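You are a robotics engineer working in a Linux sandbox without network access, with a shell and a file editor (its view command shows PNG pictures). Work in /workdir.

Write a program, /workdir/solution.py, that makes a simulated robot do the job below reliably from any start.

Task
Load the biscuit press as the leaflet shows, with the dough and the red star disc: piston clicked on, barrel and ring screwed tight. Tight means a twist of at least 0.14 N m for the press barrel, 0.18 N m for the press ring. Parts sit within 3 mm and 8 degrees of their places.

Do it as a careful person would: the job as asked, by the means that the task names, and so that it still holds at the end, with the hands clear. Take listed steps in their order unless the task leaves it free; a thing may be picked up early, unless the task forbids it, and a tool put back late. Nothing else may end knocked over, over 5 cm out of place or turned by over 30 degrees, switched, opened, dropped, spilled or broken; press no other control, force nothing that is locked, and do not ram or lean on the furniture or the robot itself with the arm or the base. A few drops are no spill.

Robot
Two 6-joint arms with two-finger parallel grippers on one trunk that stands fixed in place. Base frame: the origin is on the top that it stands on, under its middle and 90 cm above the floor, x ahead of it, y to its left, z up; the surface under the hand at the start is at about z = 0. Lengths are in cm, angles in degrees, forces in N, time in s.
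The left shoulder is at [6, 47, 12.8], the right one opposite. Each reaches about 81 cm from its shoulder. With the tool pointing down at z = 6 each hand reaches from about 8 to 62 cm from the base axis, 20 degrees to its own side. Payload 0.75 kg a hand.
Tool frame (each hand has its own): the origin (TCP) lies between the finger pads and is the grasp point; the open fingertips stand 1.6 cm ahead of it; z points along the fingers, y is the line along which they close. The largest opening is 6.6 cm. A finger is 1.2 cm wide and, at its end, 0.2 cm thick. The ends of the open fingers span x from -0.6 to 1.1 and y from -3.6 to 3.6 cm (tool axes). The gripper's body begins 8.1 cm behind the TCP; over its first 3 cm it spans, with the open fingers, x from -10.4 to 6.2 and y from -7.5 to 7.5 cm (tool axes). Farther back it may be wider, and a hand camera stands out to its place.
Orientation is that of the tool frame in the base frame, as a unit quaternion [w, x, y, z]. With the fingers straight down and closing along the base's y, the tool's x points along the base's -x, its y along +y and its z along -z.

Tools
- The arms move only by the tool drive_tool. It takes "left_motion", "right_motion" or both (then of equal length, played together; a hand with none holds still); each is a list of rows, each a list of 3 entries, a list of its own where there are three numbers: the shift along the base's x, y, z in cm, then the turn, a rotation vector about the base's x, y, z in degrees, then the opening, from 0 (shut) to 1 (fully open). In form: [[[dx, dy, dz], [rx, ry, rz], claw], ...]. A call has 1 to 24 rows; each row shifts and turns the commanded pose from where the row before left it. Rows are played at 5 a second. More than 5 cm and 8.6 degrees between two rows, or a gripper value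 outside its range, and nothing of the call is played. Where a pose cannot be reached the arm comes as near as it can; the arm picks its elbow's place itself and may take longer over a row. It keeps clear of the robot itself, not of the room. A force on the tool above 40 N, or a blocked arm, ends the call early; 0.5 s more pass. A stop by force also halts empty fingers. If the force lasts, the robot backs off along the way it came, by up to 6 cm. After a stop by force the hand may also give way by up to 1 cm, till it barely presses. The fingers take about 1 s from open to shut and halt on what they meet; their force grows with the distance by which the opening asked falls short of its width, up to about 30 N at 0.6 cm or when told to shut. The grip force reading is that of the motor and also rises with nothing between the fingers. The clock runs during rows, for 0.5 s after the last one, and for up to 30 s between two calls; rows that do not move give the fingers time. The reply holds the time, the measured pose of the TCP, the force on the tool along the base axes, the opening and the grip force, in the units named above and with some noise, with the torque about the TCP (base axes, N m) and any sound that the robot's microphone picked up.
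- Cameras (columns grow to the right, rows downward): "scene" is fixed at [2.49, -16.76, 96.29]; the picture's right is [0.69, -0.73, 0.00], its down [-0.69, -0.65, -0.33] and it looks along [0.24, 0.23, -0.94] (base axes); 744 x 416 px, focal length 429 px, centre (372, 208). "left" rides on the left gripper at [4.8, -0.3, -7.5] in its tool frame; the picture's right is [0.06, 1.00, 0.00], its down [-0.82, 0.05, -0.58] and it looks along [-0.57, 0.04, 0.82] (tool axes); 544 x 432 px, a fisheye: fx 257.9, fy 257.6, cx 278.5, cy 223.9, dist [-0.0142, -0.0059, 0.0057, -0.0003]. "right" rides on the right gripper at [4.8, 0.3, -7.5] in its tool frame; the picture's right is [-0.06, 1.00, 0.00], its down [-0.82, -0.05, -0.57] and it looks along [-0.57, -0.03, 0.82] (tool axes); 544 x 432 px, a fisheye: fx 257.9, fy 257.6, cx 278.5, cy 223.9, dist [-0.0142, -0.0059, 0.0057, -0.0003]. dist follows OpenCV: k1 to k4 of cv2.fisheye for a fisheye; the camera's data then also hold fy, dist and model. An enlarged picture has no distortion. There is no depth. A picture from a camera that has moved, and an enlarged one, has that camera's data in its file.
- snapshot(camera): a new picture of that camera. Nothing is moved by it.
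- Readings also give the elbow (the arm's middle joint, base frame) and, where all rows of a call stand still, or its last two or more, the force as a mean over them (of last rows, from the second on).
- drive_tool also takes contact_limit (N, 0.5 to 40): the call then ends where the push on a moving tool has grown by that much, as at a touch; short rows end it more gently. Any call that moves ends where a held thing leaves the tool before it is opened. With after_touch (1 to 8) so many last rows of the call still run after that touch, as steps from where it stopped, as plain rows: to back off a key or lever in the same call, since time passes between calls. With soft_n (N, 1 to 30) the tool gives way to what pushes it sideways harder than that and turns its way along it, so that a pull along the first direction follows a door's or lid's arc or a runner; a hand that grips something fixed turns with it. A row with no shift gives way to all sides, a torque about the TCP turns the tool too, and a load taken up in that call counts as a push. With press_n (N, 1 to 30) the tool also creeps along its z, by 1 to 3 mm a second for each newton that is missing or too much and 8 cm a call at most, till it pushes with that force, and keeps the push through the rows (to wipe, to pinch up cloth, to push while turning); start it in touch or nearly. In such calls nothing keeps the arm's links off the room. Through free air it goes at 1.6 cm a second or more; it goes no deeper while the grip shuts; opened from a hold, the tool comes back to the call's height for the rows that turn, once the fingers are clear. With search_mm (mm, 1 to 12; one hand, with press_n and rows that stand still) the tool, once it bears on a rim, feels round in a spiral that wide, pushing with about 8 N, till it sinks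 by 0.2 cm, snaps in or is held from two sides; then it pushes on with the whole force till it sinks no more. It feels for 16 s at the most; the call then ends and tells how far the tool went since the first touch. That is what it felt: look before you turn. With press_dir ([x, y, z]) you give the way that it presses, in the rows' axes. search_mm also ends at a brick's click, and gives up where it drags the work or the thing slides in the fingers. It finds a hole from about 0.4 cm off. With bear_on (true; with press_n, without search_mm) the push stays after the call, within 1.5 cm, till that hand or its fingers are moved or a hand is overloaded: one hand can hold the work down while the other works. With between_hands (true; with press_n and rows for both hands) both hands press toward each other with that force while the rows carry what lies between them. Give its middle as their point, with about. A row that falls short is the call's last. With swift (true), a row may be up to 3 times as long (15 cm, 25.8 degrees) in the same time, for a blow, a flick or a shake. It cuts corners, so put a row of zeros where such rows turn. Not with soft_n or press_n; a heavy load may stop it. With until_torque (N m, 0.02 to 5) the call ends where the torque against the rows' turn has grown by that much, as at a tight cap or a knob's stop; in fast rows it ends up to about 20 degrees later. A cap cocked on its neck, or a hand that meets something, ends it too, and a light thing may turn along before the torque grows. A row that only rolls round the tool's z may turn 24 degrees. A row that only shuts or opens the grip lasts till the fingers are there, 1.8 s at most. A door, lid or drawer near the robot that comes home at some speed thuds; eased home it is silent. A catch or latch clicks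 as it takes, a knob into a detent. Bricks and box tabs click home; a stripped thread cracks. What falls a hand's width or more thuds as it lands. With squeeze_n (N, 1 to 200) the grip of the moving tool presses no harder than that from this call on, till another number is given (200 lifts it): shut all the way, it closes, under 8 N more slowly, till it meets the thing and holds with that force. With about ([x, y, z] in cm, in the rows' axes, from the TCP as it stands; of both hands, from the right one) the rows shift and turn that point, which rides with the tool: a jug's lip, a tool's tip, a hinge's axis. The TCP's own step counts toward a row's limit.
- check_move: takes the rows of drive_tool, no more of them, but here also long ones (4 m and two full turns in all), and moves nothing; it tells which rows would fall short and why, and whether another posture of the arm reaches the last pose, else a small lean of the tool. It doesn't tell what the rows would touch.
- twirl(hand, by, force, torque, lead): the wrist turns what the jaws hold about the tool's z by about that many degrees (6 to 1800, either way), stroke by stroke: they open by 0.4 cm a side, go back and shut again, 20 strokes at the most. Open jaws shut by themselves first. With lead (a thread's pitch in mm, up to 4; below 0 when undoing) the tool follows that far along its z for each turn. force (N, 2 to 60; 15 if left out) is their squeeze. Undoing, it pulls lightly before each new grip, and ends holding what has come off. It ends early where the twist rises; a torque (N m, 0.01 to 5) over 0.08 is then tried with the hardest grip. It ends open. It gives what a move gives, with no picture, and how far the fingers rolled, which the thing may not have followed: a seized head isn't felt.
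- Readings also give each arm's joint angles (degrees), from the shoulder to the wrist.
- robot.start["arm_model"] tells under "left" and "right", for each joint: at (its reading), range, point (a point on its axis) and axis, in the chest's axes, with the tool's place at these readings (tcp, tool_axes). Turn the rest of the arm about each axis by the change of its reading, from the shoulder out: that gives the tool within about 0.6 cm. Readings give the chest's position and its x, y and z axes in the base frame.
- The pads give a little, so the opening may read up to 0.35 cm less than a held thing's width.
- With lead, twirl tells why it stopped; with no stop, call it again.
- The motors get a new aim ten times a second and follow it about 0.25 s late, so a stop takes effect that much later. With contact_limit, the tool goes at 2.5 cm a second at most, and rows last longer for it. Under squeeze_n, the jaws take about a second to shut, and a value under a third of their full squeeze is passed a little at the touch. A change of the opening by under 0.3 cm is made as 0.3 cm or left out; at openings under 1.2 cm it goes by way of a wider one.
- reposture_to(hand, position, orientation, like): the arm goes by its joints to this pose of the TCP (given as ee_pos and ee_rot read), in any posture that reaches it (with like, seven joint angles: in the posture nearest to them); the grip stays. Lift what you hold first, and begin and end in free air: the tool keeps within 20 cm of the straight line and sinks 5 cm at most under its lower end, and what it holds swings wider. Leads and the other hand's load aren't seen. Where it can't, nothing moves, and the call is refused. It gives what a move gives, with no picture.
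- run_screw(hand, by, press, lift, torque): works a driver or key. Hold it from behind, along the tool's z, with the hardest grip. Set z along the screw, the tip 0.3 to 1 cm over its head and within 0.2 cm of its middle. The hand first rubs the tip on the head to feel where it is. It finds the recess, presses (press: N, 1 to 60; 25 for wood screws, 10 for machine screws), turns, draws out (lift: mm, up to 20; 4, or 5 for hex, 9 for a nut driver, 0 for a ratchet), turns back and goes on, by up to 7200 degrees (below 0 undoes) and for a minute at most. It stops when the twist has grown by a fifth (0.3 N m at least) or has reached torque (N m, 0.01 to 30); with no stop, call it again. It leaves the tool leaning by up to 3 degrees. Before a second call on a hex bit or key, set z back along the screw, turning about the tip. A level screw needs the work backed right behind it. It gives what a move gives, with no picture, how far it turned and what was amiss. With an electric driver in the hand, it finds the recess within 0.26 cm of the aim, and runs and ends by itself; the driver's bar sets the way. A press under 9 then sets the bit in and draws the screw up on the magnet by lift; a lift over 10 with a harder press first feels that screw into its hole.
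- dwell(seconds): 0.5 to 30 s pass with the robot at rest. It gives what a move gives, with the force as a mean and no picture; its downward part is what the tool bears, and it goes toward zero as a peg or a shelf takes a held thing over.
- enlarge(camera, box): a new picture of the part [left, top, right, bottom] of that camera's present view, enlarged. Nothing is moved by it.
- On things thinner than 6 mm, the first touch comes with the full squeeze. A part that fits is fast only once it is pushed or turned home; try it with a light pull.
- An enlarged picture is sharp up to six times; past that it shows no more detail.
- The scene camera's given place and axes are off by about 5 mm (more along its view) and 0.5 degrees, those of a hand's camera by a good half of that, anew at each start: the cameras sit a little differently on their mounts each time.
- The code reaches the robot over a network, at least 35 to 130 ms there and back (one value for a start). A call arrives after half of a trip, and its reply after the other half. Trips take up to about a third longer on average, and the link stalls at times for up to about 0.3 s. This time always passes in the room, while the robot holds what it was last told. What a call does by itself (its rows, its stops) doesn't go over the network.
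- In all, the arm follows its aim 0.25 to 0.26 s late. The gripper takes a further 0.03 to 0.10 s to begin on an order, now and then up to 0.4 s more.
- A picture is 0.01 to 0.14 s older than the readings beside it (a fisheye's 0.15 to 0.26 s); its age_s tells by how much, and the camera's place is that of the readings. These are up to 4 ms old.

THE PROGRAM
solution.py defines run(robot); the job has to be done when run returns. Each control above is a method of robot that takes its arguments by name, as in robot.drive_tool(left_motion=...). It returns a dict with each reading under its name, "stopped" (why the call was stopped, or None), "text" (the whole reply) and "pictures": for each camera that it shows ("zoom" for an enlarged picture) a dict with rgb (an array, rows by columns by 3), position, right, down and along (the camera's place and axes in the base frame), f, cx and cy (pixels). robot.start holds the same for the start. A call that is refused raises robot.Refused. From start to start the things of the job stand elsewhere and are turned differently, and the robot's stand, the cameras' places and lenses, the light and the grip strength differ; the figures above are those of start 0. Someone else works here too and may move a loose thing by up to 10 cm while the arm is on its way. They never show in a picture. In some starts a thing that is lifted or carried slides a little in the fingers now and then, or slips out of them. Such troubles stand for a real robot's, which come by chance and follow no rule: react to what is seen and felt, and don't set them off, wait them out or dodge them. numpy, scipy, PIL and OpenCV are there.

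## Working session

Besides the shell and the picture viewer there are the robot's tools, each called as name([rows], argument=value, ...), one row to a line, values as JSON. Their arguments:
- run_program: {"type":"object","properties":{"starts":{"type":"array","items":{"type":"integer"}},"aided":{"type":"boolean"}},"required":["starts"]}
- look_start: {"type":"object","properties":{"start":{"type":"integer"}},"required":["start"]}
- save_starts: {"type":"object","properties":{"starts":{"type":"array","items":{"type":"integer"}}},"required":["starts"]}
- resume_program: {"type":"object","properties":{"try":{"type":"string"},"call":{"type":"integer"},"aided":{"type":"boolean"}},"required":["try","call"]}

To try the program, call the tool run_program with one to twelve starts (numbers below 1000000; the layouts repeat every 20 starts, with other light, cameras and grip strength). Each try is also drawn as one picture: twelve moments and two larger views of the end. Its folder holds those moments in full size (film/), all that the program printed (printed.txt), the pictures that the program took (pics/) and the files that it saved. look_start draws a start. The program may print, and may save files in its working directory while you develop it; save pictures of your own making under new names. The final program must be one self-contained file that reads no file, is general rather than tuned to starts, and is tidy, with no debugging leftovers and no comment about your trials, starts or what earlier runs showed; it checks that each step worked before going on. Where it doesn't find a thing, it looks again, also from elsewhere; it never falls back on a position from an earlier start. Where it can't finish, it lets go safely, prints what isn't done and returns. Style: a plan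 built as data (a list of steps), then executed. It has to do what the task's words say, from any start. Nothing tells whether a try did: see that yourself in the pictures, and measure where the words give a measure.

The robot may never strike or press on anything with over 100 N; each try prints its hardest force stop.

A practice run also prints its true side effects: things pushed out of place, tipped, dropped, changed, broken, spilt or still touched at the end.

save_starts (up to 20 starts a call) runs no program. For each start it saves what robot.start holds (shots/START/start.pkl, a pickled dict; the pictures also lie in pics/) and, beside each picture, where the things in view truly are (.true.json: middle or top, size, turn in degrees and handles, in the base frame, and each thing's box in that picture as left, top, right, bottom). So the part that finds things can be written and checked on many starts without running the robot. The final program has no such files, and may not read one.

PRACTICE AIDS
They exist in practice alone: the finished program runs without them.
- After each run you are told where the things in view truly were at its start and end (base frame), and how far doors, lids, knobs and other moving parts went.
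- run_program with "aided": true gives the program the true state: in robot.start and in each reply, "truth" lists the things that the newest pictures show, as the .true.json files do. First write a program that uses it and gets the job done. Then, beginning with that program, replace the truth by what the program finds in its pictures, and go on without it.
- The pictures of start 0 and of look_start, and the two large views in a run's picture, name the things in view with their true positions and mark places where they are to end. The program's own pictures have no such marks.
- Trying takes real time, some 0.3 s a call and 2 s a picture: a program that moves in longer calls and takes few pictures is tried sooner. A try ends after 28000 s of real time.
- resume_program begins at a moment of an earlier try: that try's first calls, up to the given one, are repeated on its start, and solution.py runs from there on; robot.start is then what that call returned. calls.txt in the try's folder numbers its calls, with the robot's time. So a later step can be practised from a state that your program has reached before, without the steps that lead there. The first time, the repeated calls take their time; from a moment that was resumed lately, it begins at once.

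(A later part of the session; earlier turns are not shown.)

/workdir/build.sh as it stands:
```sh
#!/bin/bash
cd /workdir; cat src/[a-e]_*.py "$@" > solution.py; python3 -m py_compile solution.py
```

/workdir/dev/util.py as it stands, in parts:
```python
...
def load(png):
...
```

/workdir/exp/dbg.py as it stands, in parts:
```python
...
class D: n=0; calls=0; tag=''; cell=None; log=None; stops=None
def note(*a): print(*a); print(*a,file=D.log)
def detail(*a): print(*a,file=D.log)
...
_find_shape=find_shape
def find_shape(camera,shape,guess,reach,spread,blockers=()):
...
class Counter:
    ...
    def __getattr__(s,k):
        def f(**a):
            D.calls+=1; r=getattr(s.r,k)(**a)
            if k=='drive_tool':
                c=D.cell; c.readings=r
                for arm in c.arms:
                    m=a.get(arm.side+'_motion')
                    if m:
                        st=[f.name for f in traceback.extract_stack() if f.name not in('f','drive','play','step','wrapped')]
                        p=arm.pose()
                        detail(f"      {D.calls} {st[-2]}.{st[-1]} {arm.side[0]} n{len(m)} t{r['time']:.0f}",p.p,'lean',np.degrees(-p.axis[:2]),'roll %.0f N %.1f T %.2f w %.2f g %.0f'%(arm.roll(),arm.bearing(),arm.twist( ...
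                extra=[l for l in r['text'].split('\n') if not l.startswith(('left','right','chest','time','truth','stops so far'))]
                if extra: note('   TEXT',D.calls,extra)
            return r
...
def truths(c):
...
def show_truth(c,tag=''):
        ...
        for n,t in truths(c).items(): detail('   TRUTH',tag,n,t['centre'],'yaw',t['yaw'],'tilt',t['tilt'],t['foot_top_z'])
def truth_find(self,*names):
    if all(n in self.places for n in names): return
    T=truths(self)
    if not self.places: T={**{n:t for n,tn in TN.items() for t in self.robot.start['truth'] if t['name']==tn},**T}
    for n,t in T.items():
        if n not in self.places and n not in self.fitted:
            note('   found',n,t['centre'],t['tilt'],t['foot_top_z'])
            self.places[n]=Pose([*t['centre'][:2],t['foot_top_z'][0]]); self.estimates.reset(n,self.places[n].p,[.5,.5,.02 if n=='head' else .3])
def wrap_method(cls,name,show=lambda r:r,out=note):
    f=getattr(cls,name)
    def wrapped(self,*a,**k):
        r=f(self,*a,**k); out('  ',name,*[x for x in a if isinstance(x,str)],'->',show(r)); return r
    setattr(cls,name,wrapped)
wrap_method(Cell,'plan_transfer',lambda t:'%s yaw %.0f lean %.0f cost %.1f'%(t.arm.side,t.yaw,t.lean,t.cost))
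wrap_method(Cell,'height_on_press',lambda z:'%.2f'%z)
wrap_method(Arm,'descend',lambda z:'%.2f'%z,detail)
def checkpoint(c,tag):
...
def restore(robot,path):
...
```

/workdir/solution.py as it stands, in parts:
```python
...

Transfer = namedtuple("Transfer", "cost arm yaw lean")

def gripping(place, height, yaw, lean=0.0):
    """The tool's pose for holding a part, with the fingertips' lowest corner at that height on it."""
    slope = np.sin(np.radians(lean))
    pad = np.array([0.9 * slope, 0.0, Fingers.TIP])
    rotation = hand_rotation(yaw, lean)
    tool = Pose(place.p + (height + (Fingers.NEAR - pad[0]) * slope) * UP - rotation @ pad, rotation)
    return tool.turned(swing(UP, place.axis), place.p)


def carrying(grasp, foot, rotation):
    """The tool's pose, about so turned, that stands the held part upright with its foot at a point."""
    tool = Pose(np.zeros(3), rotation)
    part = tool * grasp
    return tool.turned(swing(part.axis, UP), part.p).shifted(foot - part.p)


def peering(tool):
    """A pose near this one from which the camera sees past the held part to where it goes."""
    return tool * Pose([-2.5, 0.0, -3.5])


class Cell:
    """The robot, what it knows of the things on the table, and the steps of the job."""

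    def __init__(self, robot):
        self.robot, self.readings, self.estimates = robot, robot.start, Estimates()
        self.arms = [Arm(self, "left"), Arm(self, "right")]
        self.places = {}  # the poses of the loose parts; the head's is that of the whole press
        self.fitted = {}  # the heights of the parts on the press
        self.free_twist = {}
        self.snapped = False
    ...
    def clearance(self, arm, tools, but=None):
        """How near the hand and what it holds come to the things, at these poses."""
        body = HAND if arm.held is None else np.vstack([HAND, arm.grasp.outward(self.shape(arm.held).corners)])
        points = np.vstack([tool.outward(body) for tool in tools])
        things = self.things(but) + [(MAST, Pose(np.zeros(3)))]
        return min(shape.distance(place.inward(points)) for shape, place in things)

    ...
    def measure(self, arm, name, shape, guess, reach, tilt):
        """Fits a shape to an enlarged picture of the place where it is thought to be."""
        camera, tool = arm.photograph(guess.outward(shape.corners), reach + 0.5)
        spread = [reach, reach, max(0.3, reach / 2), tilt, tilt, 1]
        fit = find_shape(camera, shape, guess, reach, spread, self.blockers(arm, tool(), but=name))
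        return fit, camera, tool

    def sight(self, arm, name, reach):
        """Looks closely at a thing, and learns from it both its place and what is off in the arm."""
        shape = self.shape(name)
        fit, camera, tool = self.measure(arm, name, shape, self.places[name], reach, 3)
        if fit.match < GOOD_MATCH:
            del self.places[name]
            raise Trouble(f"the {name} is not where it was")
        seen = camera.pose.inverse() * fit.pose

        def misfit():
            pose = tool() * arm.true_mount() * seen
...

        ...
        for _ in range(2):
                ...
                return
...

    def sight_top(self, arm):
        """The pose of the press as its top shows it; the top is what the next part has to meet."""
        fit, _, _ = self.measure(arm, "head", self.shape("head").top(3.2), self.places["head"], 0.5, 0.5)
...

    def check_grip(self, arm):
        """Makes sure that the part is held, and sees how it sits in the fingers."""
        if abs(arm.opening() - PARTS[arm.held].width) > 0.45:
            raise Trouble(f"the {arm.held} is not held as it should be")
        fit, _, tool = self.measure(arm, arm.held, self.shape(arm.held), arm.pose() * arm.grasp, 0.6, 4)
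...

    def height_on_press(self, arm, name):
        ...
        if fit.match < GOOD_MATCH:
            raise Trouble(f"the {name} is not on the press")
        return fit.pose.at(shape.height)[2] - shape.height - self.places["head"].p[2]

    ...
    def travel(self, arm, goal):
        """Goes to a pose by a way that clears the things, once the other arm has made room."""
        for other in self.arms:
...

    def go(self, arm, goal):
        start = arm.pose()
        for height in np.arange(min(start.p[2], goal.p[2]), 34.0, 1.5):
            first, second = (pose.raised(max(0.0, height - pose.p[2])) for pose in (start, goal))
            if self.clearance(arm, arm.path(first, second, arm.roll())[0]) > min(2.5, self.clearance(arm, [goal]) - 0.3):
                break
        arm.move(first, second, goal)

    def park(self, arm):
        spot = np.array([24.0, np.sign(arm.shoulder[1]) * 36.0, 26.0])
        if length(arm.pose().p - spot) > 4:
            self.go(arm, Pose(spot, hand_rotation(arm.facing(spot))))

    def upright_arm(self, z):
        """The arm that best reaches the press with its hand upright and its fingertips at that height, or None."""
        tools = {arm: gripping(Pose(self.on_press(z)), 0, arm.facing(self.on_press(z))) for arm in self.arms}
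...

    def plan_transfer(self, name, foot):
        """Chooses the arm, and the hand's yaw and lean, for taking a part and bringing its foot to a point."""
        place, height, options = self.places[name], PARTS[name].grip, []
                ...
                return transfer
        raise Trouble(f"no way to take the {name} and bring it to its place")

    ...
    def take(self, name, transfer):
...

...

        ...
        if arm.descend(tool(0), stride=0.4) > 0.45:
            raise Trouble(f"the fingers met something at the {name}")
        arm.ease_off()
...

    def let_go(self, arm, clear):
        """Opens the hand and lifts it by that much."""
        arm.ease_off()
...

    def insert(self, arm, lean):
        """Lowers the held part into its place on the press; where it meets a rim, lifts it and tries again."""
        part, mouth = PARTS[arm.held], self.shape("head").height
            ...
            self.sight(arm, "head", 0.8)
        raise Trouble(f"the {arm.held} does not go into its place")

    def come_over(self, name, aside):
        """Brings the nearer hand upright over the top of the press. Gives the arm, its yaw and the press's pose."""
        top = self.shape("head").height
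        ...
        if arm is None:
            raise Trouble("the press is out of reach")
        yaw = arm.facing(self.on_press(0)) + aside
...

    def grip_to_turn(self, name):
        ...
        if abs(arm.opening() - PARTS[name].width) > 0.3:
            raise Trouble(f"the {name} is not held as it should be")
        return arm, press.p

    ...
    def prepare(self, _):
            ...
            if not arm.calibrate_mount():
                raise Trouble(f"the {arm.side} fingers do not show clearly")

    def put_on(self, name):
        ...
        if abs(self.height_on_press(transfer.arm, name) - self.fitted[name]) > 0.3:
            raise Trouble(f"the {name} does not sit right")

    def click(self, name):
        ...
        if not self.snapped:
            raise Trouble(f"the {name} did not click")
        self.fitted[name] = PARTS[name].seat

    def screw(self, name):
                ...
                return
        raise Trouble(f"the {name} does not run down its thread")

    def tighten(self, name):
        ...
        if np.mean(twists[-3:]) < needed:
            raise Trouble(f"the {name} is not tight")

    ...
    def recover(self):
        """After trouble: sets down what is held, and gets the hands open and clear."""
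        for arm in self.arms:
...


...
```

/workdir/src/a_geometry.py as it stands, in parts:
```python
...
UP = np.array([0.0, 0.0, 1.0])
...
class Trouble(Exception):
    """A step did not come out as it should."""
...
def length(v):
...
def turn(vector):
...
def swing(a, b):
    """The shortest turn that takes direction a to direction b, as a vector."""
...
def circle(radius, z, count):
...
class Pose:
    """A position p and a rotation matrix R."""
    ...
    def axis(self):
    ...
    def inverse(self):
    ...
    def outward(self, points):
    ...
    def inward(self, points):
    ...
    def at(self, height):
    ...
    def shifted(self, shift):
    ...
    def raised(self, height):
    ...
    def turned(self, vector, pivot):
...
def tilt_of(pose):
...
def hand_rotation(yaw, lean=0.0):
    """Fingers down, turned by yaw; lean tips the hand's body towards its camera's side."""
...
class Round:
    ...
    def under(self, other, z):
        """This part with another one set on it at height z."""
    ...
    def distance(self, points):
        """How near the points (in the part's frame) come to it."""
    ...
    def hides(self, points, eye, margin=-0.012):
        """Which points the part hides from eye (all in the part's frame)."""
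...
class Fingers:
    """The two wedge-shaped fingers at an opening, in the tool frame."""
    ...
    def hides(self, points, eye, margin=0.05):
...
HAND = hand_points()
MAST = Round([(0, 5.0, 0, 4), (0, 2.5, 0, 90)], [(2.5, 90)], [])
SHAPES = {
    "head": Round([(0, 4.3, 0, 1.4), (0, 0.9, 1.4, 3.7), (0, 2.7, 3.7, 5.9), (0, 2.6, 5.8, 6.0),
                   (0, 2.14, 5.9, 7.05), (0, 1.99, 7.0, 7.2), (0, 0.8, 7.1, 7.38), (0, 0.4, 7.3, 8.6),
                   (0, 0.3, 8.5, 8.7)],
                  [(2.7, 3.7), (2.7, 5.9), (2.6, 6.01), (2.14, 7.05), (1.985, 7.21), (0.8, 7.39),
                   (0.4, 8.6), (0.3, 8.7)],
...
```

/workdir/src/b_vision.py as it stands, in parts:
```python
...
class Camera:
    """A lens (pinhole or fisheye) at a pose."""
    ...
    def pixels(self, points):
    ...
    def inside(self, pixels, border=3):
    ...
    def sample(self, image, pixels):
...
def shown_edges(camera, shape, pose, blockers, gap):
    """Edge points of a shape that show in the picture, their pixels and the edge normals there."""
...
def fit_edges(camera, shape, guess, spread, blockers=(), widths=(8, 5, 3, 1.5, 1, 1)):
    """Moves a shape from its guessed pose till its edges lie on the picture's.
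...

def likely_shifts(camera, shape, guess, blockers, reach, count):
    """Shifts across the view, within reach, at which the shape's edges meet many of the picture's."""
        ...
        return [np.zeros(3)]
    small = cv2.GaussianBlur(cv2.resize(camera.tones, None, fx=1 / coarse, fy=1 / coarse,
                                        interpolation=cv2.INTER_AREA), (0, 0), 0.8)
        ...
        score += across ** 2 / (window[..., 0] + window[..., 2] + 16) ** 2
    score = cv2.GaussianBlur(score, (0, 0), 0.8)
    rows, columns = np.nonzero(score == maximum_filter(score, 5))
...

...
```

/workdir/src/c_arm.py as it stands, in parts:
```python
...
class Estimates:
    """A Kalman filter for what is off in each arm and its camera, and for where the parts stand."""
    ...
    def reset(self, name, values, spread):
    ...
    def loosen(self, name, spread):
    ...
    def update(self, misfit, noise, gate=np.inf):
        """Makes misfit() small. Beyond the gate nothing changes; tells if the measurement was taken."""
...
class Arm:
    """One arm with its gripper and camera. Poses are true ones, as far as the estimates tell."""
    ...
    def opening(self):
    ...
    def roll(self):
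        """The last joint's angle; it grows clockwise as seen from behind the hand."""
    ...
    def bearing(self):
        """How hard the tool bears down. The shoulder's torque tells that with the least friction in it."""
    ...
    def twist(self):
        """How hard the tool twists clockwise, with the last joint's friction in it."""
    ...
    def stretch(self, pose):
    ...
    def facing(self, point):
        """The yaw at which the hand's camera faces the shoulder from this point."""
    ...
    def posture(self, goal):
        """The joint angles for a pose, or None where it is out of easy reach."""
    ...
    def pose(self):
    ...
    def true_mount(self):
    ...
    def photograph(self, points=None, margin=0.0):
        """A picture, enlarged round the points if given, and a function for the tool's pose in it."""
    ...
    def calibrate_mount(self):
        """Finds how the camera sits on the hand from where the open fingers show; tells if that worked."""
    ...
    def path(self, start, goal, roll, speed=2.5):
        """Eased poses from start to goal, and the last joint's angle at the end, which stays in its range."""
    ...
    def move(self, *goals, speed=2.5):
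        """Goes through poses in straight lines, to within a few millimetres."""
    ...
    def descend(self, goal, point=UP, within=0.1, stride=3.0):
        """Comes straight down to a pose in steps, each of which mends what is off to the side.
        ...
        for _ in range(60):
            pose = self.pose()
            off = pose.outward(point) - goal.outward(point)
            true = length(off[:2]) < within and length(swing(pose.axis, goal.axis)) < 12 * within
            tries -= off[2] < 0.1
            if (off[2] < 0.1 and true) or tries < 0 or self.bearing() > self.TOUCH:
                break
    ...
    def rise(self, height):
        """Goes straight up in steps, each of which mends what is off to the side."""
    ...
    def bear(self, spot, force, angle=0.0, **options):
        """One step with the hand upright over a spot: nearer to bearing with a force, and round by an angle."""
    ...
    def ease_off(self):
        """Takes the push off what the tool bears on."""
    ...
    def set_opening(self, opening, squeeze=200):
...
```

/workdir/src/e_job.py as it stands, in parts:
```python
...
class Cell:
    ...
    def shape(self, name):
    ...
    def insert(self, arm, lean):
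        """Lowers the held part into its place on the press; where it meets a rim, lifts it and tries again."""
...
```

```bash
cd /workdir && cat > dev/col.py <<'EOF'
import sys,pickle,numpy as np,cv2
sys.path.insert(0,'/workdir'); import solution as S
np.set_printoptions(precision=2,suppress=True,linewidth=200)
TN=dict(S.TN,flower='flower disc',bar='bar disc')
PR={'piston':[(1.2,1.8)],'ring':[(2.35,1.8)],'barrel':[(2.5,2.7),(2.5,8),(2.38,12)],'dough':[(1.,7.8),(2,4)],'disc':[(2.0,1.)],'flower':[(2.,1.)],'bar':[(2.,1.)],'head':[(3.6,1.4),(2.7,4.8),(1.4,7.2)]}
res={}
for s in range(20,30):
    out,truth=pickle.load(open(f'/workdir/runs/016_start{s}/survey.pkl','rb')); T={t['name']:t for t in truth}
    for side,pic,cam,tool in out[:2]:
        c=S.Camera(pic,S.Pose(*cam))
        g=np.stack(np.meshgrid(np.arange(8,40,1.),np.arange(-40,40,1.),[0.]),-1).reshape(-1,3); px=c.pixels(g); px=px[c.inside(px)]
        col=c.sample(np.float32(c.rgb),px[None])[0]; grey=col[(np.ptp(col,axis=1)<.3*col.max(1))&(col.max(1)>60)&(col.max(1)<250)]
        white=np.median(grey,0)
        for n,tn in TN.items():
            if tn not in T or (T[tn]['centre'][1]>0)!=(side=='left') : continue
            sh=S.SHAPES.get(n,S.SHAPES['disc']); t=T[tn]
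            f=S._find_shape(c,sh,S.Pose([*t['centre'][:2],t['foot_top_z'][0]]),2.,[2,2,.3,2,2,1],[(S.Fingers(6.6),S.Pose(*tool))])
            if f.match<.45: print('bad',s,n,f.match,f.seen); continue
            for r,z in PR[n]:
                p=S.circle(r+.001,z+.001,24); p=p[~sh.hides(p,f.pose.inward(c.pose.p))]
                px=c.pixels(f.pose.outward(p)); px=px[c.inside(px)]
                if len(px): res.setdefault((n,r,z),[]).append(np.r_[np.median(c.sample(np.float32(c.rgb),px[None])[0],0)/white,f.match])
        res.setdefault('white',[]).append(np.r_[white,0])
for k,v in res.items():
    v=np.array(v); l=v[:,:3].max(1); ch=v[:,:3]/l[:,None]
    print(k,len(v),'level %.2f..%.2f'%(l.min(),l.max()),'chroma',ch.min(0),ch.max(0),'match %.2f'%v[:,3].min())
EOF
python3 dev/col.py
```

```text
('piston', 1.2, 1.8) 10 level 1.21..1.61 chroma [0.92 0.95 1.  ] [0.98 0.99 1.  ] match 0.58
('ring', 2.35, 1.8) 10 level 0.35..0.75 chroma [1.   0.95 0.91] [1.   0.99 1.  ] match 0.84
('barrel', 2.5, 2.7) 10 level 0.73..1.02 chroma [0.4  0.49 1.  ] [0.88 0.6  1.  ] match 0.57
('barrel', 2.5, 8) 10 level 0.90..1.21 chroma [0.33 0.56 1.  ] [0.55 0.71 1.  ] match 0.57
('barrel', 2.38, 12) 10 level 1.40..1.98 chroma [0.84 0.9  1.  ] [0.93 0.96 1.  ] match 0.57
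white 20 level 133.23..189.78 chroma [0.97 0.88 0.77] [1.   1.   0.98] match 0.00
('head', 3.6, 1.4) 10 level 0.36..0.47 chroma [1.   0.94 0.9 ] [1.   1.   0.99] match 0.53
('head', 2.7, 4.8) 10 level 0.42..0.68 chroma [1.   0.85 0.87] [1.   0.99 0.96] match 0.53
('head', 1.4, 7.2) 10 level 0.94..1.38 chroma [0.93 0.96 0.94] [1. 1. 1.] match 0.53
('disc', 2.0, 1.0) 10 level 1.21..1.30 chroma [1.   0.33 0.28] [1.   0.45 0.42] match 0.88
('dough', 1.0, 7.8) 10 level 1.29..1.36 chroma [1.   0.94 0.75] [1.   0.97 0.82] match 0.52
('dough', 2, 4) 10 level 0.88..1.00 chroma [1.   0.83 0.53] [1.   0.9  0.66] match 0.52
('flower', 2.0, 1.0) 10 level 1.31..1.43 chroma [1.   0.93 0.27] [1.   0.95 0.48] match 0.89
('bar', 2.0, 1.0) 10 level 0.42..1.58 chroma [0.91 0.94 0.92] [1. 1. 1.] match 0.91
```

```bash
cd /workdir && cat > src/b_zdetect.py <<'EOF'
# Colours by their lowest and highest brightness, green and blue; all against the table's grey and the last two
# against red.
COLOURS = {
    "red": ([0.6, 0.0, 0.0], [9.0, 0.62, 0.62]),
    "tan": ([0.6, 0.75, 0.48], [9.0, 1.02, 0.89]),
    "pale": ([0.85, 0.88, 0.88], [9.0, 1.2, 1.35]),
    "dark": ([0.0, 0.0, 0.0], [0.82, 9.0, 9.0]),
}
# Where each part shows its colours: (colour, radius, z).
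PAINTS = {
    "head": [("dark", 3.6, 1.4), ("pale", 1.4, 7.2)],
    "piston": [("pale", 0.3, 1.8), ("pale", 1.4, 1.8)],
    "barrel": [("dark", 1.2, 12.0), ("pale", 2.38, 12.0)],
    "dough": [("tan", 1.0, 7.8), ("tan", 2.0, 6.0)],
    "disc": [("red", 2.0, 1.0)],
    "ring": [("dark", 2.35, 1.8)],
}


class Survey:
    """A wide picture of the table, made ready for seeking parts in it."""

    AREA = np.array([[x, y, 0.0] for x in range(6, 50, 4) for y in range(-44, 45, 4)])
    STEPS = np.array([[x, y, 0.0] for x in np.arange(-2, 2, 0.2) for y in np.arange(-2, 2, 0.2)])

    def __init__(self, camera, blockers):
        self.camera, self.blockers = camera, blockers
        rgb = np.float32(camera.rgb)
        pixels = camera.pixels(self.AREA)
        table = camera.sample(rgb, pixels[camera.inside(pixels)][None])[0]
        level = table.max(1)
        rgb /= np.median(table[(np.ptp(table, axis=1) < 0.3 * level) & (level > 0.4 * np.percentile(level, 80))], 0)
        features = np.dstack([rgb.max(2), rgb[..., 1:] / (rgb[..., :1] + 1e-3)])
        self.colours = {name: np.float32(((features >= low) & (features <= high)).all(2))
                        for name, (low, high) in COLOURS.items()}
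        self.tensor = edge_tensor(camera.tones)

    def painted(self, shape, paints, pose, shifts):
        """How well the part's colours show, at each of these shifts from a pose."""
        score = np.ones(len(shifts))
        for colour, radius, z in paints:
            points = circle(radius, z, 16)
            points = pose.outward(points[~shape.hides(points, pose.inward(self.camera.pose.p))])
            if len(points):
                pixels = self.camera.pixels(points + shifts[:, None])
                score *= np.minimum(1.0, 0.1 + 1.3 * self.camera.sample(self.colours[colour], pixels).mean(1))
        return score

    def candidates(self, shape, paints, floor):
        """Poses at which the picture may show a part upright, with their scores, the likeliest first."""
        top, peaks = shape.top(5.1), []
        for middle in self.AREA + floor * UP:
            points, _, normals, seen = shown_edges(self.camera, top, Pose(middle), self.blockers, 4)
            if seen > 0.5:
                pixels = self.camera.pixels(points + self.STEPS[:, None])
                score = edge_agreement(self.camera.sample(self.tensor, pixels), normals).mean(1)
                score *= self.painted(shape, paints, Pose(middle), self.STEPS)
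                peaks.append((score.max(), Pose(middle + self.STEPS[score.argmax()])))
        found = []
        for _, guess in sorted(peaks, key=lambda peak: -peak[0])[:5]:
            fit = fit_edges(self.camera, shape, guess, [0.5, 0.5, 0.3, 3, 3, 1], self.blockers, (3, 2, 1, 1))
            found.append((fit.match * self.painted(shape, paints, fit.pose, np.zeros((1, 3)))[0], fit.pose, _))
        return sorted(found, key=lambda candidate: -candidate[0])


EOF
python3 - <<'EOF'
s=open('/workdir/src/b_vision.py').read()
a=s.index('def likely_shifts')
s=s[:a]+'''def edge_tensor(tones):
    gy, gx = np.gradient(cv2.GaussianBlur(tones, (0, 0), 0.8), axis=(0, 1))
    return np.stack([(gx * gx).sum(2), (gx * gy).sum(2), (gy * gy).sum(2)], -1)


def edge_agreement(tensor, normals):
    """Near 1 where the picture has a clear edge across these normals, near 0 elsewhere."""
    nx, ny = normals[..., 0], normals[..., 1]
    across = tensor[..., 0] * nx * nx + 2 * tensor[..., 1] * nx * ny + tensor[..., 2] * ny * ny
    return (across / (tensor[..., 0] + tensor[..., 2] + 16)) ** 2


'''+s[a:]
old=s[s.index('    small = cv2.GaussianBlur(cv2.resize'):s.index('    score = cv2.GaussianBlur(score')]
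new='''    tensor = edge_tensor(cv2.resize(camera.tones, None, fx=1 / coarse, fy=1 / coarse, interpolation=cv2.INTER_AREA))
    n = int(reach / scale / coarse) + 1
    tensor = np.pad(tensor, ((n + 1, n + 1), (n + 1, n + 1), (0, 0)))
    score = sum(edge_agreement(tensor[v:v + 2 * n + 1, u:u + 2 * n + 1], normal)
                for (u, v), normal in zip(np.round((pixels + 0.5) / coarse + 0.5).astype(int), normals))
'''
s=s.replace(old,new)
open('/workdir/src/b_vision.py','w').write(s)
EOF
./build.sh exp/dbg.py exp/r1.py && cat > dev/det.py <<'EOF'
import sys,pickle,time,numpy as np,cv2
sys.path.insert(0,'/workdir'); import solution as S
np.set_printoptions(precision=2,suppress=True,linewidth=200)
for s in map(int,sys.argv[1:]):
    out,truth=pickle.load(open(f'/workdir/runs/016_start{s}/survey.pkl','rb')); T={t['name']:t for t in truth}
    for side,pic,cam,tool in out[:2]:
        t0=time.time(); c=S.Camera(pic,S.Pose(*cam)); sv=S.Survey(c,[(S.Fingers(6.6),S.Pose(*tool))]); line=f'{s} {side[0]}'
        for n,tn in S.TN.items():
            if tn not in T: continue
            t=T[tn]; f=sv.candidates(S.SHAPES[n],S.PAINTS[n],t['foot_top_z'][0])
            tr=[(a,b) for a,p,b in f if S.length(p.p[:2]-t['centre'][:2])<4.5]; fa=[(a,b) for a,p,b in f if S.length(p.p[:2]-t['centre'][:2])>=4.5]
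            line+=f' | {n} '+('%.2f/%.2f'%max(tr) if tr else '  --     ')+' f'+('%.2f/%.2f'%max(fa) if fa else '--')
        print(line,'%.1fs'%(time.time()-t0))
EOF
python3 dev/det.py $(seq 20 29)
```

```text
20 l | piston 0.78/0.95 f0.48/0.40 | ring 0.88/0.80 f0.46/0.61 | barrel 0.66/0.80 f0.27/0.65 | head 0.65/0.52 f0.25/0.22 | disc 0.67/0.74 f0.35/0.42 | dough 0.46/0.25 f0.15/0.16 3.8s
20 r | piston 0.84/0.92 f0.49/0.46 | ring 0.89/0.85 f0.50/0.43 | barrel 0.41/0.37 f0.17/0.24 | head 0.69/0.25 f0.33/0.25 | disc 0.92/0.88 f0.36/0.40 | dough 0.69/0.35 f0.01/0.13 3.6s
21 l | piston 0.62/0.94 f0.49/0.55 | ring 0.89/0.87 f0.42/0.39 | barrel 0.66/0.44 f0.13/0.45 | head 0.58/0.53 f0.16/0.15 | disc 0.82/0.86 f0.41/0.52 | dough 0.60/0.40 f0.16/0.19 3.6s
21 r | piston 0.84/0.89 f0.46/0.46 | ring 0.25/0.44 f0.35/0.40 | barrel 0.63/0.82 f0.15/0.18 | head 0.35/0.39 f0.26/0.31 | disc 0.89/0.48 f0.52/0.59 | dough 0.52/0.64 f0.07/0.07 3.7s
22 l | piston 0.64/0.93 f0.45/0.38 | ring 0.87/0.46 f0.52/0.48 | barrel 0.71/0.29 f0.26/0.35 | head 0.51/0.37 f0.18/0.14 | disc 0.12/0.16 f0.42/0.48 | dough 0.29/0.38 f0.04/0.03 3.5s
22 r | piston 0.66/0.88 f0.56/0.42 | ring 0.28/0.32 f0.43/0.40 | barrel 0.58/0.93 f0.17/0.19 | head 0.59/0.59 f0.28/0.19 | disc 0.92/0.86 f0.31/0.35 | dough 0.65/0.69 f0.06/0.19 3.4s
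23 l | piston 0.76/0.95 f0.52/0.40 | ring 0.89/0.77 f0.45/0.56 | barrel 0.68/0.49 f0.14/0.30 | head 0.65/0.54 f0.21/0.23 | disc 0.81/0.85 f0.15/0.16 | dough 0.69/0.63 f0.31/0.29 3.6s
23 r | piston 0.85/0.91 f0.43/0.44 | ring 0.00/0.49 f0.41/0.65 | barrel 0.59/0.70 f0.09/0.20 | head 0.55/0.49 f0.23/0.24 | disc 0.88/0.86 f0.23/0.21 | dough 0.60/0.56 f0.37/0.55 3.9s
24 l | piston 0.60/0.47 f0.53/0.46 | ring 0.84/0.85 f0.50/0.47 | barrel 0.70/0.93 f0.20/0.28 | head 0.63/0.53 f0.32/0.20 | disc 0.78/0.36 f0.34/0.46 | dough 0.64/0.20 f0.16/0.14 3.7s
24 r | piston   --      f0.46/0.45 | ring 0.00/0.34 f0.44/0.43 | barrel   --      f0.21/0.21 | head 0.65/0.64 f0.31/0.22 | disc 0.92/0.68 f0.29/0.35 | dough 0.59/0.66 f0.08/0.18 3.8s
25 l | piston 0.61/0.95 f0.38/0.39 | ring 0.80/0.85 f0.61/0.63 | barrel 0.51/0.67 f0.19/0.45 | head 0.09/0.30 f0.22/0.18 | disc 0.75/0.84 f0.20/0.11 | dough 0.51/0.53 f-- 3.7s
25 r | piston 0.73/0.88 f0.39/0.41 | ring   --      f0.41/0.36 | barrel   --      f0.15/0.30 | head 0.42/0.38 f0.30/0.29 | disc 0.92/0.89 f0.38/0.38 | dough 0.67/0.33 f0.16/0.17 3.7s
26 l | piston 0.74/0.93 f0.46/0.39 | ring 0.90/0.84 f0.45/0.36 | barrel 0.71/0.86 f0.26/0.53 | head 0.62/0.48 f0.29/0.22 | disc 0.89/0.85 f0.05/0.07 | dough 0.64/0.43 f-- 3.5s
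26 r | piston 0.74/0.89 f0.44/0.45 | ring 0.87/0.83 f0.46/0.63 | barrel 0.68/0.87 f0.14/0.19 | head 0.58/0.60 f0.38/0.45 | disc 0.89/0.62 f0.38/0.30 | dough 0.55/0.49 f0.14/0.14 3.5s
27 l | piston 0.70/0.94 f0.44/0.52 | ring 0.88/0.86 f0.37/0.45 | barrel 0.66/0.68 f0.22/0.42 | head 0.63/0.55 f0.30/0.18 | disc 0.82/0.81 f0.49/0.61 | dough 0.64/0.60 f0.30/0.26 3.5s
27 r | piston   --      f0.50/0.78 | ring   --      f0.38/0.36 | barrel   --      f0.19/0.27 | head 0.58/0.49 f0.30/0.30 | disc 0.86/0.88 f0.41/0.42 | dough 0.64/0.67 f0.05/0.10 3.7s
28 l | piston 0.69/0.85 f0.59/0.60 | ring 0.84/0.79 f0.51/0.61 | barrel 0.66/0.41 f0.17/0.41 | head 0.58/0.42 f0.12/0.16 | disc 0.81/0.78 f0.06/0.09 | dough 0.70/0.61 f0.22/0.20 3.9s
28 r | piston 0.85/0.91 f0.48/0.50 | ring 0.87/0.78 f0.53/0.52 | barrel 0.57/0.25 f0.16/0.27 | head 0.71/0.71 f0.21/0.21 | disc 0.91/0.87 f0.33/0.38 | dough 0.75/0.71 f0.09/0.24 3.9s
29 l | piston 0.61/0.94 f0.40/0.41 | ring 0.87/0.86 f0.55/0.64 | barrel 0.57/0.81 f0.18/0.42 | head 0.57/0.53 f0.15/0.16 | disc 0.84/0.85 f0.38/0.41 | dough 0.59/0.60 f0.03/0.10 3.7s
29 r | piston 0.90/0.74 f0.50/0.41 | ring 0.91/0.81 f0.45/0.55 | barrel 0.73/0.35 f0.18/0.28 | head 0.65/0.55 f0.17/0.23 | disc 0.93/0.91 f0.36/0.40 | dough 0.70/0.66 f0.08/0.11 3.6s
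```

```bash
cd /workdir && python3 - <<'EOF'
s=open('src/b_zdetect.py').read()
s=s.replace(", fit.pose, _))",", fit.pose))")
open('src/b_zdetect.py','w').write(s)
s=open('src/c_arm.py').read()
s=s.replace('''        pose = self.pose()
        for _ in range(12):
            if self.bearing() < 1:
                break
''','''        pose = self.pose()
        for count in range(12):
            if self.bearing() < (2 if count else 5.5):
                break
''')
open('src/c_arm.py','w').write(s)
EOF
cat > src/e_job.py <<'EOF'
# ----------------------------------------------------------------- the job

# floor: about how high its foot is at first; grip: the fingertips' height on it; width: the opening when it is held;
# squeeze: the grip's force; rest and seat: its foot's height on the press when let go and at the end;
# twist: what counts as tight.
Part = namedtuple("Part", "floor grip width squeeze rest seat twist")
PARTS = {
    "head": Part(0.0, 4.3, 5.3, 200, 0.0, 0.0, None),
    "barrel": Part(0.3, 10.2, 4.9, 200, 6.75, 6.0, 0.14),
    "dough": Part(0.3, 6.6, 3.5, 4.5, 11.9, 9.3, None),
    "disc": Part(1.2, 0.5, 4.8, 200, 17.4, 17.4, None),
    "ring": Part(0.3, 0.95, 5.65, 200, 17.7, 16.9, 0.18),
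    "piston": Part(0.3, 0.95, 4.05, 200, 7.7, 7.5, None),
}
PITCH = 0.3
LEANS = (0, 10, 18, 25, 31, 37, 43)
OVER_LOW_THINGS, OVER_TALL_THINGS = 5.0, 15.0
GOOD_MATCH = 0.45
VIEWS = [np.array([x, y, 0.0]) for x, y in [(24, 19), (24, -19), (22, 0), (34, 16), (34, -16), (15, 20), (15, -20),
                                             (33, -1), (26, 32), (26, -32), (14, -1), (39, 28), (39, -28)]]

Transfer = namedtuple("Transfer", "cost arm yaw lean")


def gripping(place, height, yaw, lean=0.0):
    """The tool's pose for holding a part, with the fingertips' lowest corner at that height on it."""
    slope = np.sin(np.radians(lean))
    pad = np.array([0.9 * slope, 0.0, Fingers.TIP])
    rotation = hand_rotation(yaw, lean)
    tool = Pose(place.p + (height + (Fingers.NEAR - pad[0]) * slope) * UP - rotation @ pad, rotation)
    return tool.turned(swing(UP, place.axis), place.p)


def approach(tool, depth):
    """The way in to a grip that lies at some depth below a part's top: high above, near, and just above."""
    near = tool.raised(depth + 2.5)
    back = max(3.0, (OVER_TALL_THINGS - near.at(Fingers.TIP)[2]) / -near.axis[2])
    return near.shifted(-back * near.axis), near, tool.raised(depth + 1.0)


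def carrying(grasp, foot, rotation):
    """The tool's pose, about so turned, that stands the held part upright with its foot at a point."""
    tool = Pose(np.zeros(3), rotation)
    part = tool * grasp
    return tool.turned(swing(part.axis, UP), part.p).shifted(foot - part.p)


def peering(tool):
    """A pose near this one from which the camera sees past the held part to where it goes."""
    return tool * Pose([-2.5, 0.0, -3.5])


class Cell:
    """The robot, what it knows of the things on the table, and the steps of the job."""

    def __init__(self, robot):
        self.robot, self.readings, self.estimates = robot, robot.start, Estimates()
        self.arms = [Arm(self, "left"), Arm(self, "right")]
        self.known = {}    # how the loose things whose places are known are turned; the head stands for the press
        self.lost = {}     # where to look first for the others
        self.fitted = {}   # the heights of the parts on the press
        self.free_twist = {}
        self.snapped = False

    def drive(self, **orders):
        try:
            self.readings = self.robot.drive_tool(**orders)
        except self.robot.Refused as reason:
            raise Trouble(str(reason))
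        self.snapped |= "snap" in self.readings["text"]
        return self.readings["stopped"]

    # what stands where

    def shape(self, name):
        shape = SHAPES[name]
        for part, z in self.fitted.items() if name == "head" else ():
            shape = shape.under(SHAPES[part], z)
        return shape

    def place(self, name):
        return Pose(self.estimates[name], self.known[name])

    def remember(self, name, pose, spread):
        flat = tilt_of(pose) < 6
        self.known[name] = np.eye(3) if flat else turn(swing(UP, pose.axis))
        middle = self.shape(name).middle
        foot = pose.at(middle) - middle * self.known[name][:, 2]
        if name == "head" and flat:
            self.estimates.reset(name, foot * [1, 1, 0], [spread, spread, 0.02])
        else:
            self.estimates.reset(name, foot, [spread] * 3)

    def lose(self, name):
        self.lost[name] = self.estimates[name]
        del self.known[name]
        return Trouble(f"the {name} is not where it was")

    def on_press(self, z):
        return self.place("head").at(z)

    def things(self, but=()):
        return [(self.shape(name), self.place(name)) for name in self.known if name not in but]

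    def clearance(self, arm, tools, but=()):
        """How near the hand and what it holds come to the things, at these poses."""
        body = HAND if arm.held is None else np.vstack([HAND, arm.grasp.outward(self.shape(arm.held).corners)])
        points = np.vstack([tool.outward(body) for tool in tools])
        things = self.things(but) + [(MAST, Pose(np.zeros(3)))]
        return min(shape.distance(place.inward(points)) for shape, place in things)

    # looking

    def blockers(self, arm, tool, but=()):
        held = [(self.shape(arm.held), tool * arm.grasp)] if arm.held and arm.held not in but else []
        return [(Fingers(arm.opening()), tool)] + held + self.things(but)

    def measure(self, arm, name, shape, guess, reach, tilt):
        """Fits a shape to an enlarged picture of the place where it is thought to be."""
        camera, tool = arm.photograph(guess.outward(shape.corners), reach + 0.5)
        spread = [reach, reach, max(0.3, reach / 2), tilt, tilt, 1]
        fit = find_shape(camera, shape, guess, reach, spread, self.blockers(arm, tool(), but=[name]))
        return fit, camera, tool

    def learn(self, arm, name, fit, camera, tool):
        """Takes from a fit both the thing's place and what is off in the arm."""
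        middle, seen = self.shape(name).middle, camera.pose.inverse() * fit.pose

        def misfit():
            pose = tool() * arm.true_mount() * seen
            return np.r_[pose.at(middle) - self.estimates[name] - middle * UP, swing(UP, pose.axis)[:2]]

        noise = fit.covariance[:5, :5] + np.diag([0.015, 0.015, 0.03, 0.15, 0.15]) ** 2
        for _ in range(2):
            if self.estimates.update(misfit, noise, gate=5):
                self.known[name] = np.eye(3)
                return
            self.estimates.loosen(name, [1.0, 1.0, 0.0 if name == "head" else 0.7])
        self.remember(name, fit.pose, 0.5)

    def sight(self, arm, name, reach):
        """Looks closely at a thing whose place is about known."""
        fit, camera, tool = self.measure(arm, name, self.shape(name), self.place(name), reach, 3)
        if fit.match < GOOD_MATCH:
            raise self.lose(name)
        self.learn(arm, name, fit, camera, tool)

    def sight_top(self, arm):
        """The pose of the press as its top shows it; the top is what the next part has to meet."""
        press = self.shape("head")
        fit = self.measure(arm, "head", press.top(3.2), self.place("head"), 0.5, 0.5)[0]
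        if fit.match < GOOD_MATCH:
            raise self.lose("head")
        return Pose(fit.pose.at(press.height) - press.height * UP)

    def sight_on_press(self, arm, name, z):
        """Fits the topmost part of the press. Gives the fit and its foot's height."""
        shape, own = SHAPES[name].top(3.2), "head" if name in self.fitted else name
        fit = self.measure(arm, own, shape, Pose(self.on_press(z)), 0.7, 4)[0]
        return fit, fit.pose.at(shape.height)[2] - shape.height - self.on_press(0)[2]

    def check_grip(self, arm):
        """Makes sure that the part is held, and sees how it sits in the fingers."""
        if not self.holds(arm):
            raise Trouble(f"the {arm.held} is not held as it should be")
        fit, _, tool = self.measure(arm, arm.held, self.shape(arm.held), arm.pose() * arm.grasp, 0.7, 4)
        if fit.match > GOOD_MATCH:
            arm.grasp = tool().inverse() * fit.pose

    def holds(self, arm):
        return arm.held is not None and abs(arm.opening() - PARTS[arm.held].width) < 0.5

    def missing(self):
        return [name for name in PARTS if name not in self.known and name not in self.fitted]

    def find_all(self):
        """Looks from one place after another till every loose thing is found."""
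        views = [self.lost[name] * [1, 1, 0] for name in self.missing() if name in self.lost]
        views += sorted(VIEWS, key=lambda view: length(view - views[0])) if views else VIEWS
        for view in views:
            if self.missing():
                self.survey(view)
        if self.missing():
            raise Trouble(f"the {self.missing()[0]} is not to be seen")

    def survey(self, view):
        """Seeks the missing things round a point; what seems to be there is checked from another side."""
        arm = min(self.arms, key=lambda arm: length(view - arm.shoulder))
        rotations = [hand_rotation(arm.facing(view), lean) for lean in LEANS]
        poses = [Pose(view, rotation) * Pose([-1.8, 0, -27]) for rotation in rotations]
        pose = next((pose for pose in poses if arm.stretch(pose) < 56 and arm.posture(pose) is not None), None)
        if pose is None:
            return
        aside = 3 * pose.R[:, 1]
        self.travel(arm, pose.shifted(aside))
        camera, tool = arm.photograph()
        survey = Survey(camera, self.blockers(arm, tool()))
        guesses = [(name, camera.pose.inverse() * guess) for name in self.missing()
                   for score, guess in survey.candidates(self.shape(name), self.paints(name), PARTS[name].floor)[:2]
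                   if score > 0.4]
        if guesses:
            arm.move(pose.shifted(-aside))
        for name, seen in guesses:
            if name in self.missing():
                self.confirm(arm, name, tool() * arm.true_mount() * seen)

    def paints(self, name):
        return PAINTS[name][:1] if name == "head" and self.fitted else PAINTS[name]

    def confirm(self, arm, name, guess):
        shape = self.shape(name)
        fit, camera, tool = self.measure(arm, name, shape, guess, 0.8, 3)
        moved = length(fit.pose.at(shape.middle) - guess.at(shape.middle))
        if fit.match > 0.55 and fit.seen > 0.7 and moved < 1.5 and abs(fit.pose.p[2] - PARTS[name].floor) < 2.5:
            self.known[name] = np.eye(3)
            floor = np.r_[fit.pose.p[:2], PARTS[name].floor]
            self.estimates.reset(name, floor, [3.0, 3.0, 0.02 + PARTS[name].floor / 2])
            self.learn(arm, name, fit, camera, tool)

    # getting about

    def travel(self, arm, goal):
        """Goes to a pose by a way that clears the things, once the other arm has made room."""
        for other in self.arms:
            if other is not arm:
                self.park(other)
        self.go(arm, goal)

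    def go(self, arm, goal):
        start = arm.pose()
        lowest = start.at(Fingers.TIP)[2] - OVER_TALL_THINGS
        if arm.held:
            lowest = (start * arm.grasp).p[2] - OVER_LOW_THINGS
        if length((goal.p - start.p)[:2]) < 6:
            lowest = 0.0
        for height in np.arange(start.p[2] - max(lowest, start.p[2] - goal.p[2]) if lowest > 0 else start.p[2] - lowest, 36.0, 1.5):
            first, second = (pose.raised(max(0.0, height - pose.p[2])) for pose in (start, goal))
            if self.clearance(arm, arm.path(first, second, arm.roll())[0]) > min(2.5, self.clearance(arm, [goal]) - 0.3):
                break
        arm.move(first, second, goal)

    def park(self, arm):
        spot = np.array([24.0, np.sign(arm.shoulder[1]) * 37.0, 26.0])
        if length(arm.pose().p - spot) > 4:
            self.go(arm, Pose(spot, hand_rotation(arm.facing(spot))))

    def upright_arm(self, z):
        """The arm that best reaches the press with its hand upright and its fingertips at that height, or None."""
        tools = {arm: gripping(Pose(self.on_press(z)), 0, arm.facing(self.on_press(z))) for arm in self.arms}
        able = [arm for arm in self.arms if arm.posture(tools[arm]) is not None]
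        return min(able, key=lambda arm: arm.stretch(tools[arm]), default=None)

    def plan_transfer(self, name, foot):
        """Chooses the arm, and the hand's yaw and lean, for taking a part and bringing its foot to a point."""
        place, height, options = self.place(name), PARTS[name].grip, []
        beside = [name, "head"] if place.p[2] > 5 else [name]
        for arm in self.arms:
            for lean in LEANS:
                there = peering(gripping(Pose(foot), height, arm.facing(foot), lean))
                if arm.posture(there) is None:
                    continue
                for aside in range(-150, 151, 15):
                    yaw = arm.facing(place.p) + aside
                    tool = gripping(place, height, yaw, lean)
                    tools = [tool, *approach(tool, self.shape(name).height - height)]
                    strain = sum(max(0.0, arm.stretch(pose) - 55.5) for pose in (there, tools[1]))
                    crowding = max(0.0, 2.2 - self.clearance(arm, tools, but=beside))
                    cost = lean / 10 + abs(aside) / 100 + strain + 3 * crowding + arm.stretch(tool) / 4
                    options.append((Transfer(cost, arm, yaw, lean), tools, crowding))
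        for transfer, tools, crowding in sorted(options, key=lambda option: option[0].cost):
            if crowding < 2.0 and all(transfer.arm.posture(tool) is not None for tool in tools[:2]):
                return transfer
        raise Trouble(f"no way to take the {name} and bring it to its place")

    # handling

    def take(self, name, transfer):
        arm, part = transfer.arm, PARTS[name]
        depth = self.shape(name).height - part.grip

        def tool():
            return gripping(self.place(name), part.grip, transfer.yaw, transfer.lean)

        self.travel(arm, approach(tool(), depth)[0])
        self.sight(arm, name, 1.5)
        arm.move(approach(tool(), depth)[1], speed=1.5)
        arm.descend(approach(tool(), depth)[2], within=0.15)
        self.sight(arm, name, 0.7)
        if arm.descend(tool(), stride=0.4) > 0.45:
            raise Trouble(f"the fingers met something at the {name}")
        arm.ease_off()
        arm.set_opening(0, part.squeeze)
        arm.held, arm.grasp = name, arm.pose().inverse() * self.place(name)
        self.lose(name)
        arm.rise(1.5)
        self.check_grip(arm)

    def let_go(self, arm, clear):
        """Opens the hand and lifts it by that much."""
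        arm.ease_off()
        arm.set_opening(arm.WIDEST)
        arm.held = None
        arm.rise(clear)

    def insert(self, arm, lean):
        """Lowers the held part into its place on the press; where it meets a rim, lifts it and tries again."""
        part, mouth = PARTS[arm.held], self.shape("head").height
        rotation = hand_rotation(arm.facing(self.on_press(0)), lean)
        self.travel(arm, peering(carrying(arm.grasp, self.on_press(mouth), rotation)).raised(1))
        self.sight(arm, "head", 1.5)
        for miss in [np.zeros(3)] * 3 + list(circle(0.12, 0, 4)):
            arm.descend(peering(carrying(arm.grasp, self.on_press(mouth), rotation)).raised(-1), within=0.3)
            self.check_grip(arm)
            press = self.sight_top(arm).shifted(miss)
            arm.descend(carrying(arm.grasp, press.at(mouth + 0.35), rotation), arm.grasp.p, within=0.06)
            short = arm.descend(carrying(arm.grasp, press.at(part.rest), rotation), arm.grasp.p, 0.3, stride=0.35)
            self.estimates.loosen("head", [0.2, 0.2, 0])
            if short < 0.4:
                return
            arm.ease_off()
            arm.rise(mouth - part.rest - short + 1)
            arm.move(peering(carrying(arm.grasp, self.on_press(mouth), rotation)), speed=1)
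            self.sight(arm, "head", 0.8)
        raise Trouble(f"the {arm.held} does not go into its place")

    def come_over(self, name, aside):
        """Brings the nearer hand upright over the top of the press. Gives the arm, its yaw and the press's pose."""
        self.find_all()
        top = self.shape("head").height
        arm = self.upright_arm(top + 2)
        if arm is None:
            raise Trouble("the press is out of reach")
        yaw = arm.facing(self.on_press(0)) + aside
        self.travel(arm, gripping(Pose(self.on_press(top)), 2, yaw))
        self.sight(arm, "head", 1.2)
        arm.descend(gripping(Pose(self.on_press(top)), 0.7, yaw), within=0.15)
        fit, z = self.sight_on_press(arm, name, self.fitted[name])
        if fit.match > GOOD_MATCH:
            self.fitted[name] = float(np.clip(z, PARTS[name].seat, PARTS[name].rest))
        return arm, yaw, self.sight_top(arm)

    def grip_to_turn(self, name):
        arm, yaw, press = self.come_over(name, 158)
        if arm.descend(gripping(press, self.fitted[name] + PARTS[name].grip, yaw), within=0.08, stride=0.4) > 0.45:
            raise Trouble(f"the fingers met something at the {name}")
        arm.set_opening(0)
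        self.estimates.loosen("head", [0.5, 0.5, 0])
        if abs(arm.opening() - PARTS[name].width) > 0.3:
            raise Trouble(f"the {name} is not held as it should be")
        return arm, press.p

    def leave_press(self, arm):
        arm.ease_off()
        self.remember("head", Pose(arm.pose().at(1.0)), 0.4)
        self.let_go(arm, self.on_press(self.shape("head").height)[2] + 0.7 - arm.pose().at(Fingers.TIP)[2])

    # the steps

    def prepare(self, _):
        for arm in sorted(self.arms, key=lambda arm: abs(arm.pose().p[1])):
            self.park(arm)
            if not arm.calibrate_mount():
                raise Trouble(f"the {arm.side} fingers do not show clearly")

    def put_on(self, name):
        self.find_all()
        part = PARTS[name]
        transfer = self.plan_transfer(name, self.on_press(self.shape("head").height))
        self.take(name, transfer)
        self.insert(transfer.arm, transfer.lean)
        self.lost[name] = self.on_press(0)
        self.let_go(transfer.arm, SHAPES[name].height - part.grip + 1.0)
        height = part.rest if part.rest < part.seat + 1 else part.seat
        fit, z = self.sight_on_press(transfer.arm, name, height)
        if fit.match < GOOD_MATCH:
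            raise Trouble(f"the {name} is not on the press")
        if z > height + 0.3 or tilt_of(fit.pose) > 5:
            self.remember(name, fit.pose, 0.3)
            raise Trouble(f"the {name} does not sit right")
        self.fitted[name] = height

    def click(self, name):
        arm, yaw, press = self.come_over(name, 0)
        arm.set_opening(2.4)
        goal = gripping(press, self.shape("head").height, yaw) * Pose([-0.3, 0, 0])
        arm.descend(goal.raised(0.2), within=0.08)
        for _ in range(20):
            if self.snapped or arm.bearing() > 31:
                break
            arm.bear(goal.p, 40)
        self.estimates.loosen("head", [0.5, 0.5, 0])
        arm.ease_off()
        arm.rise(1.0)
        arm.set_opening(arm.WIDEST)
        if not self.snapped:
            raise Trouble(f"the {name} did not click")
        self.fitted[name] = PARTS[name].seat

    def screw(self, name):
        twists = []
        for _ in range(7):
            arm, spot = self.grip_to_turn(name)
            seated, start = False, arm.roll()
            while arm.roll() < 128 and not seated:
                seated = arm.bear(spot, 6, 40, until_torque=0.1)
                twists.append(arm.twist())
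                seated |= twists[-1] > np.median(twists) + 0.12
            self.fitted[name] = max(PARTS[name].seat, self.fitted[name] - PITCH * (arm.roll() - start) / 360)
            self.leave_press(arm)
            if seated and self.sight_on_press(arm, name, self.fitted[name])[1] < PARTS[name].seat + 0.2:
                self.fitted[name], self.free_twist[name] = PARTS[name].seat, float(np.median(twists))
                return
        raise Trouble(f"the {name} does not run down its thread")

    def tighten(self, name):
        arm, spot = self.grip_to_turn(name)
        needed, lowest = self.free_twist[name] + PARTS[name].twist + 0.06, arm.pose().p[2] - 0.6
        twists, force = [0.0] * 3, 10.0
        while np.mean(twists[-3:]) < needed and arm.pose().p[2] > lowest and len(twists) < 40:
            arm.bear(spot, force, 5 if arm.bearing() > 6 else 0)
            twists.append(arm.twist())
            force = min(20.0, force + 0.5)
        self.leave_press(arm)
        if np.mean(twists[-3:]) < needed:
            raise Trouble(f"the {name} is not tight")

    def clear_away(self, _):
        for arm in self.arms:
            self.park(arm)

    def recover(self):
        """After trouble: sets down what is held, and gets the hands open and clear."""
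        for arm in self.arms:
            if self.holds(arm):
                foot = self.lost[arm.held]
                self.go(arm, carrying(arm.grasp, foot + 2 * UP, arm.pose().R))
                arm.descend(carrying(arm.grasp, foot - 0.1 * UP, arm.pose().R), arm.grasp.p, 0.2, stride=0.4)
            elif arm.held:
                self.lost[arm.held] = (arm.pose().p + self.lost[arm.held]) / 2
            if arm.claw < 1 or arm.bearing() > arm.TOUCH:
                self.let_go(arm, 3)


PLAN = [
    (Cell.prepare, "cameras"),
    (Cell.put_on, "piston"),
    (Cell.click, "piston"),
    (Cell.put_on, "barrel"),
    (Cell.screw, "barrel"),
    (Cell.tighten, "barrel"),
    (Cell.put_on, "dough"),
    (Cell.put_on, "disc"),
    (Cell.put_on, "ring"),
    (Cell.screw, "ring"),
    (Cell.tighten, "ring"),
    (Cell.clear_away, "hands"),
]
EOF
python3 - <<'EOF'
s=open('/workdir/src/e_job.py').read()
a=s.index("        start = arm.pose()\n        lowest = start.at"); b=s.index("        arm.move(first, second, goal)")
s=s[:a]+'''        start = arm.pose()
        least = min(start.p[2], goal.p[2])
        if length((goal.p - start.p)[:2]) > 6:
            hanging = start.p[2] - (start * arm.grasp).p[2] + OVER_LOW_THINGS if arm.held else 0.0
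            least = max(least, hanging or OVER_TALL_THINGS + Fingers.TIP)
        enough = min(2.5, self.clearance(arm, [goal]) - 0.3)
        for height in least + 1.5 * np.arange(16):
            first, second = (pose.raised(max(0.0, height - pose.p[2])) for pose in (start, goal))
            if self.clearance(arm, arm.path(first, second, arm.roll())[0]) > enough:
                break
'''+s[b:]
open('/workdir/src/e_job.py','w').write(s)
s=open('/workdir/exp/dbg.py').read()
a=s.index('def truth_find'); b=s.index('def wrap_method')
s=s[:a]+'''_find_all=Cell.find_all
def find_all(self):
    miss=self.missing()
    if not miss: return
    try: _find_all(self)
    finally:
        if 'truth' in self.robot.start:
            T=truths(self); line=''
            for n in miss:
                if n in T: line+=f" {n}:"+(' err %.1f'%length(self.place(n).p[:2]-T[n]['centre'][:2]) if n in self.known else ' NOT FOUND')+(f" at {T[n]['centre']} tilt {T[n]['tilt']}" if len(miss)<6 else '')
            note('   find'+line)
Cell.find_all=find_all
_cand=Survey.candidates
def candidates(self,shape,paints,floor):
    r=_cand(self,shape,paints,floor); detail('   candidates',paints[0],[(round(float(s),2),p.p.round(1).tolist()) for s,p in r[:3]]); return r
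Survey.candidates=candidates
'''+s[b:]
s=s.replace("wrap_method(Cell,'height_on_press',lambda z:'%.2f'%z)","wrap_method(Cell,'sight_on_press',lambda r:'%.2f match %.2f tilt %.1f'%(r[1],r[0].match,tilt_of(r[0].pose)),detail)")
s=s.replace("t.lean,t.cost))","t.lean,t.cost),detail)")
s=s.replace("if extra: note('   TEXT',D.calls,extra)","if extra: (detail if 'torque grew' in extra[0] or 'left the tool' in extra[0] else note)('   TEXT',D.calls,extra)")
open('/workdir/exp/dbg.py','w').write(s)
EOF
cat > exp/r1.py <<'EOF'
RESUME=None
def run(robot):
    D.log=open('detail.txt','w',buffering=1)
    first=0
    if RESUME: c=restore(robot,RESUME[0]); first=RESUME[1]
    else: c=Cell(Counter(robot))
    D.cell=c
    for k,(step,name) in enumerate(PLAN):
        if k<first: continue
        for attempt in range(4):
            checkpoint(c,f'{k}_{attempt}'); detail(f'STEP {k}_{attempt} {step.__name__} {name} call {D.calls} t {c.readings["time"]}')
            try:
                try:
                    step(c,name); break
                except Trouble as e:
                    note('TROUBLE',step.__name__,name,str(e)[:90],'call',D.calls); show_truth(c)
                    if 'not to be seen' in str(e): return
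                    c.recover()
            except Trouble as e: note('RECOVERY FAILED',e); return
        else: note('GAVE UP'); return
        show_truth(c)
    note('DONE',c.readings['time'],D.calls)
EOF
./build.sh exp/dbg.py exp/r1.py
```

```text
(no output)
```

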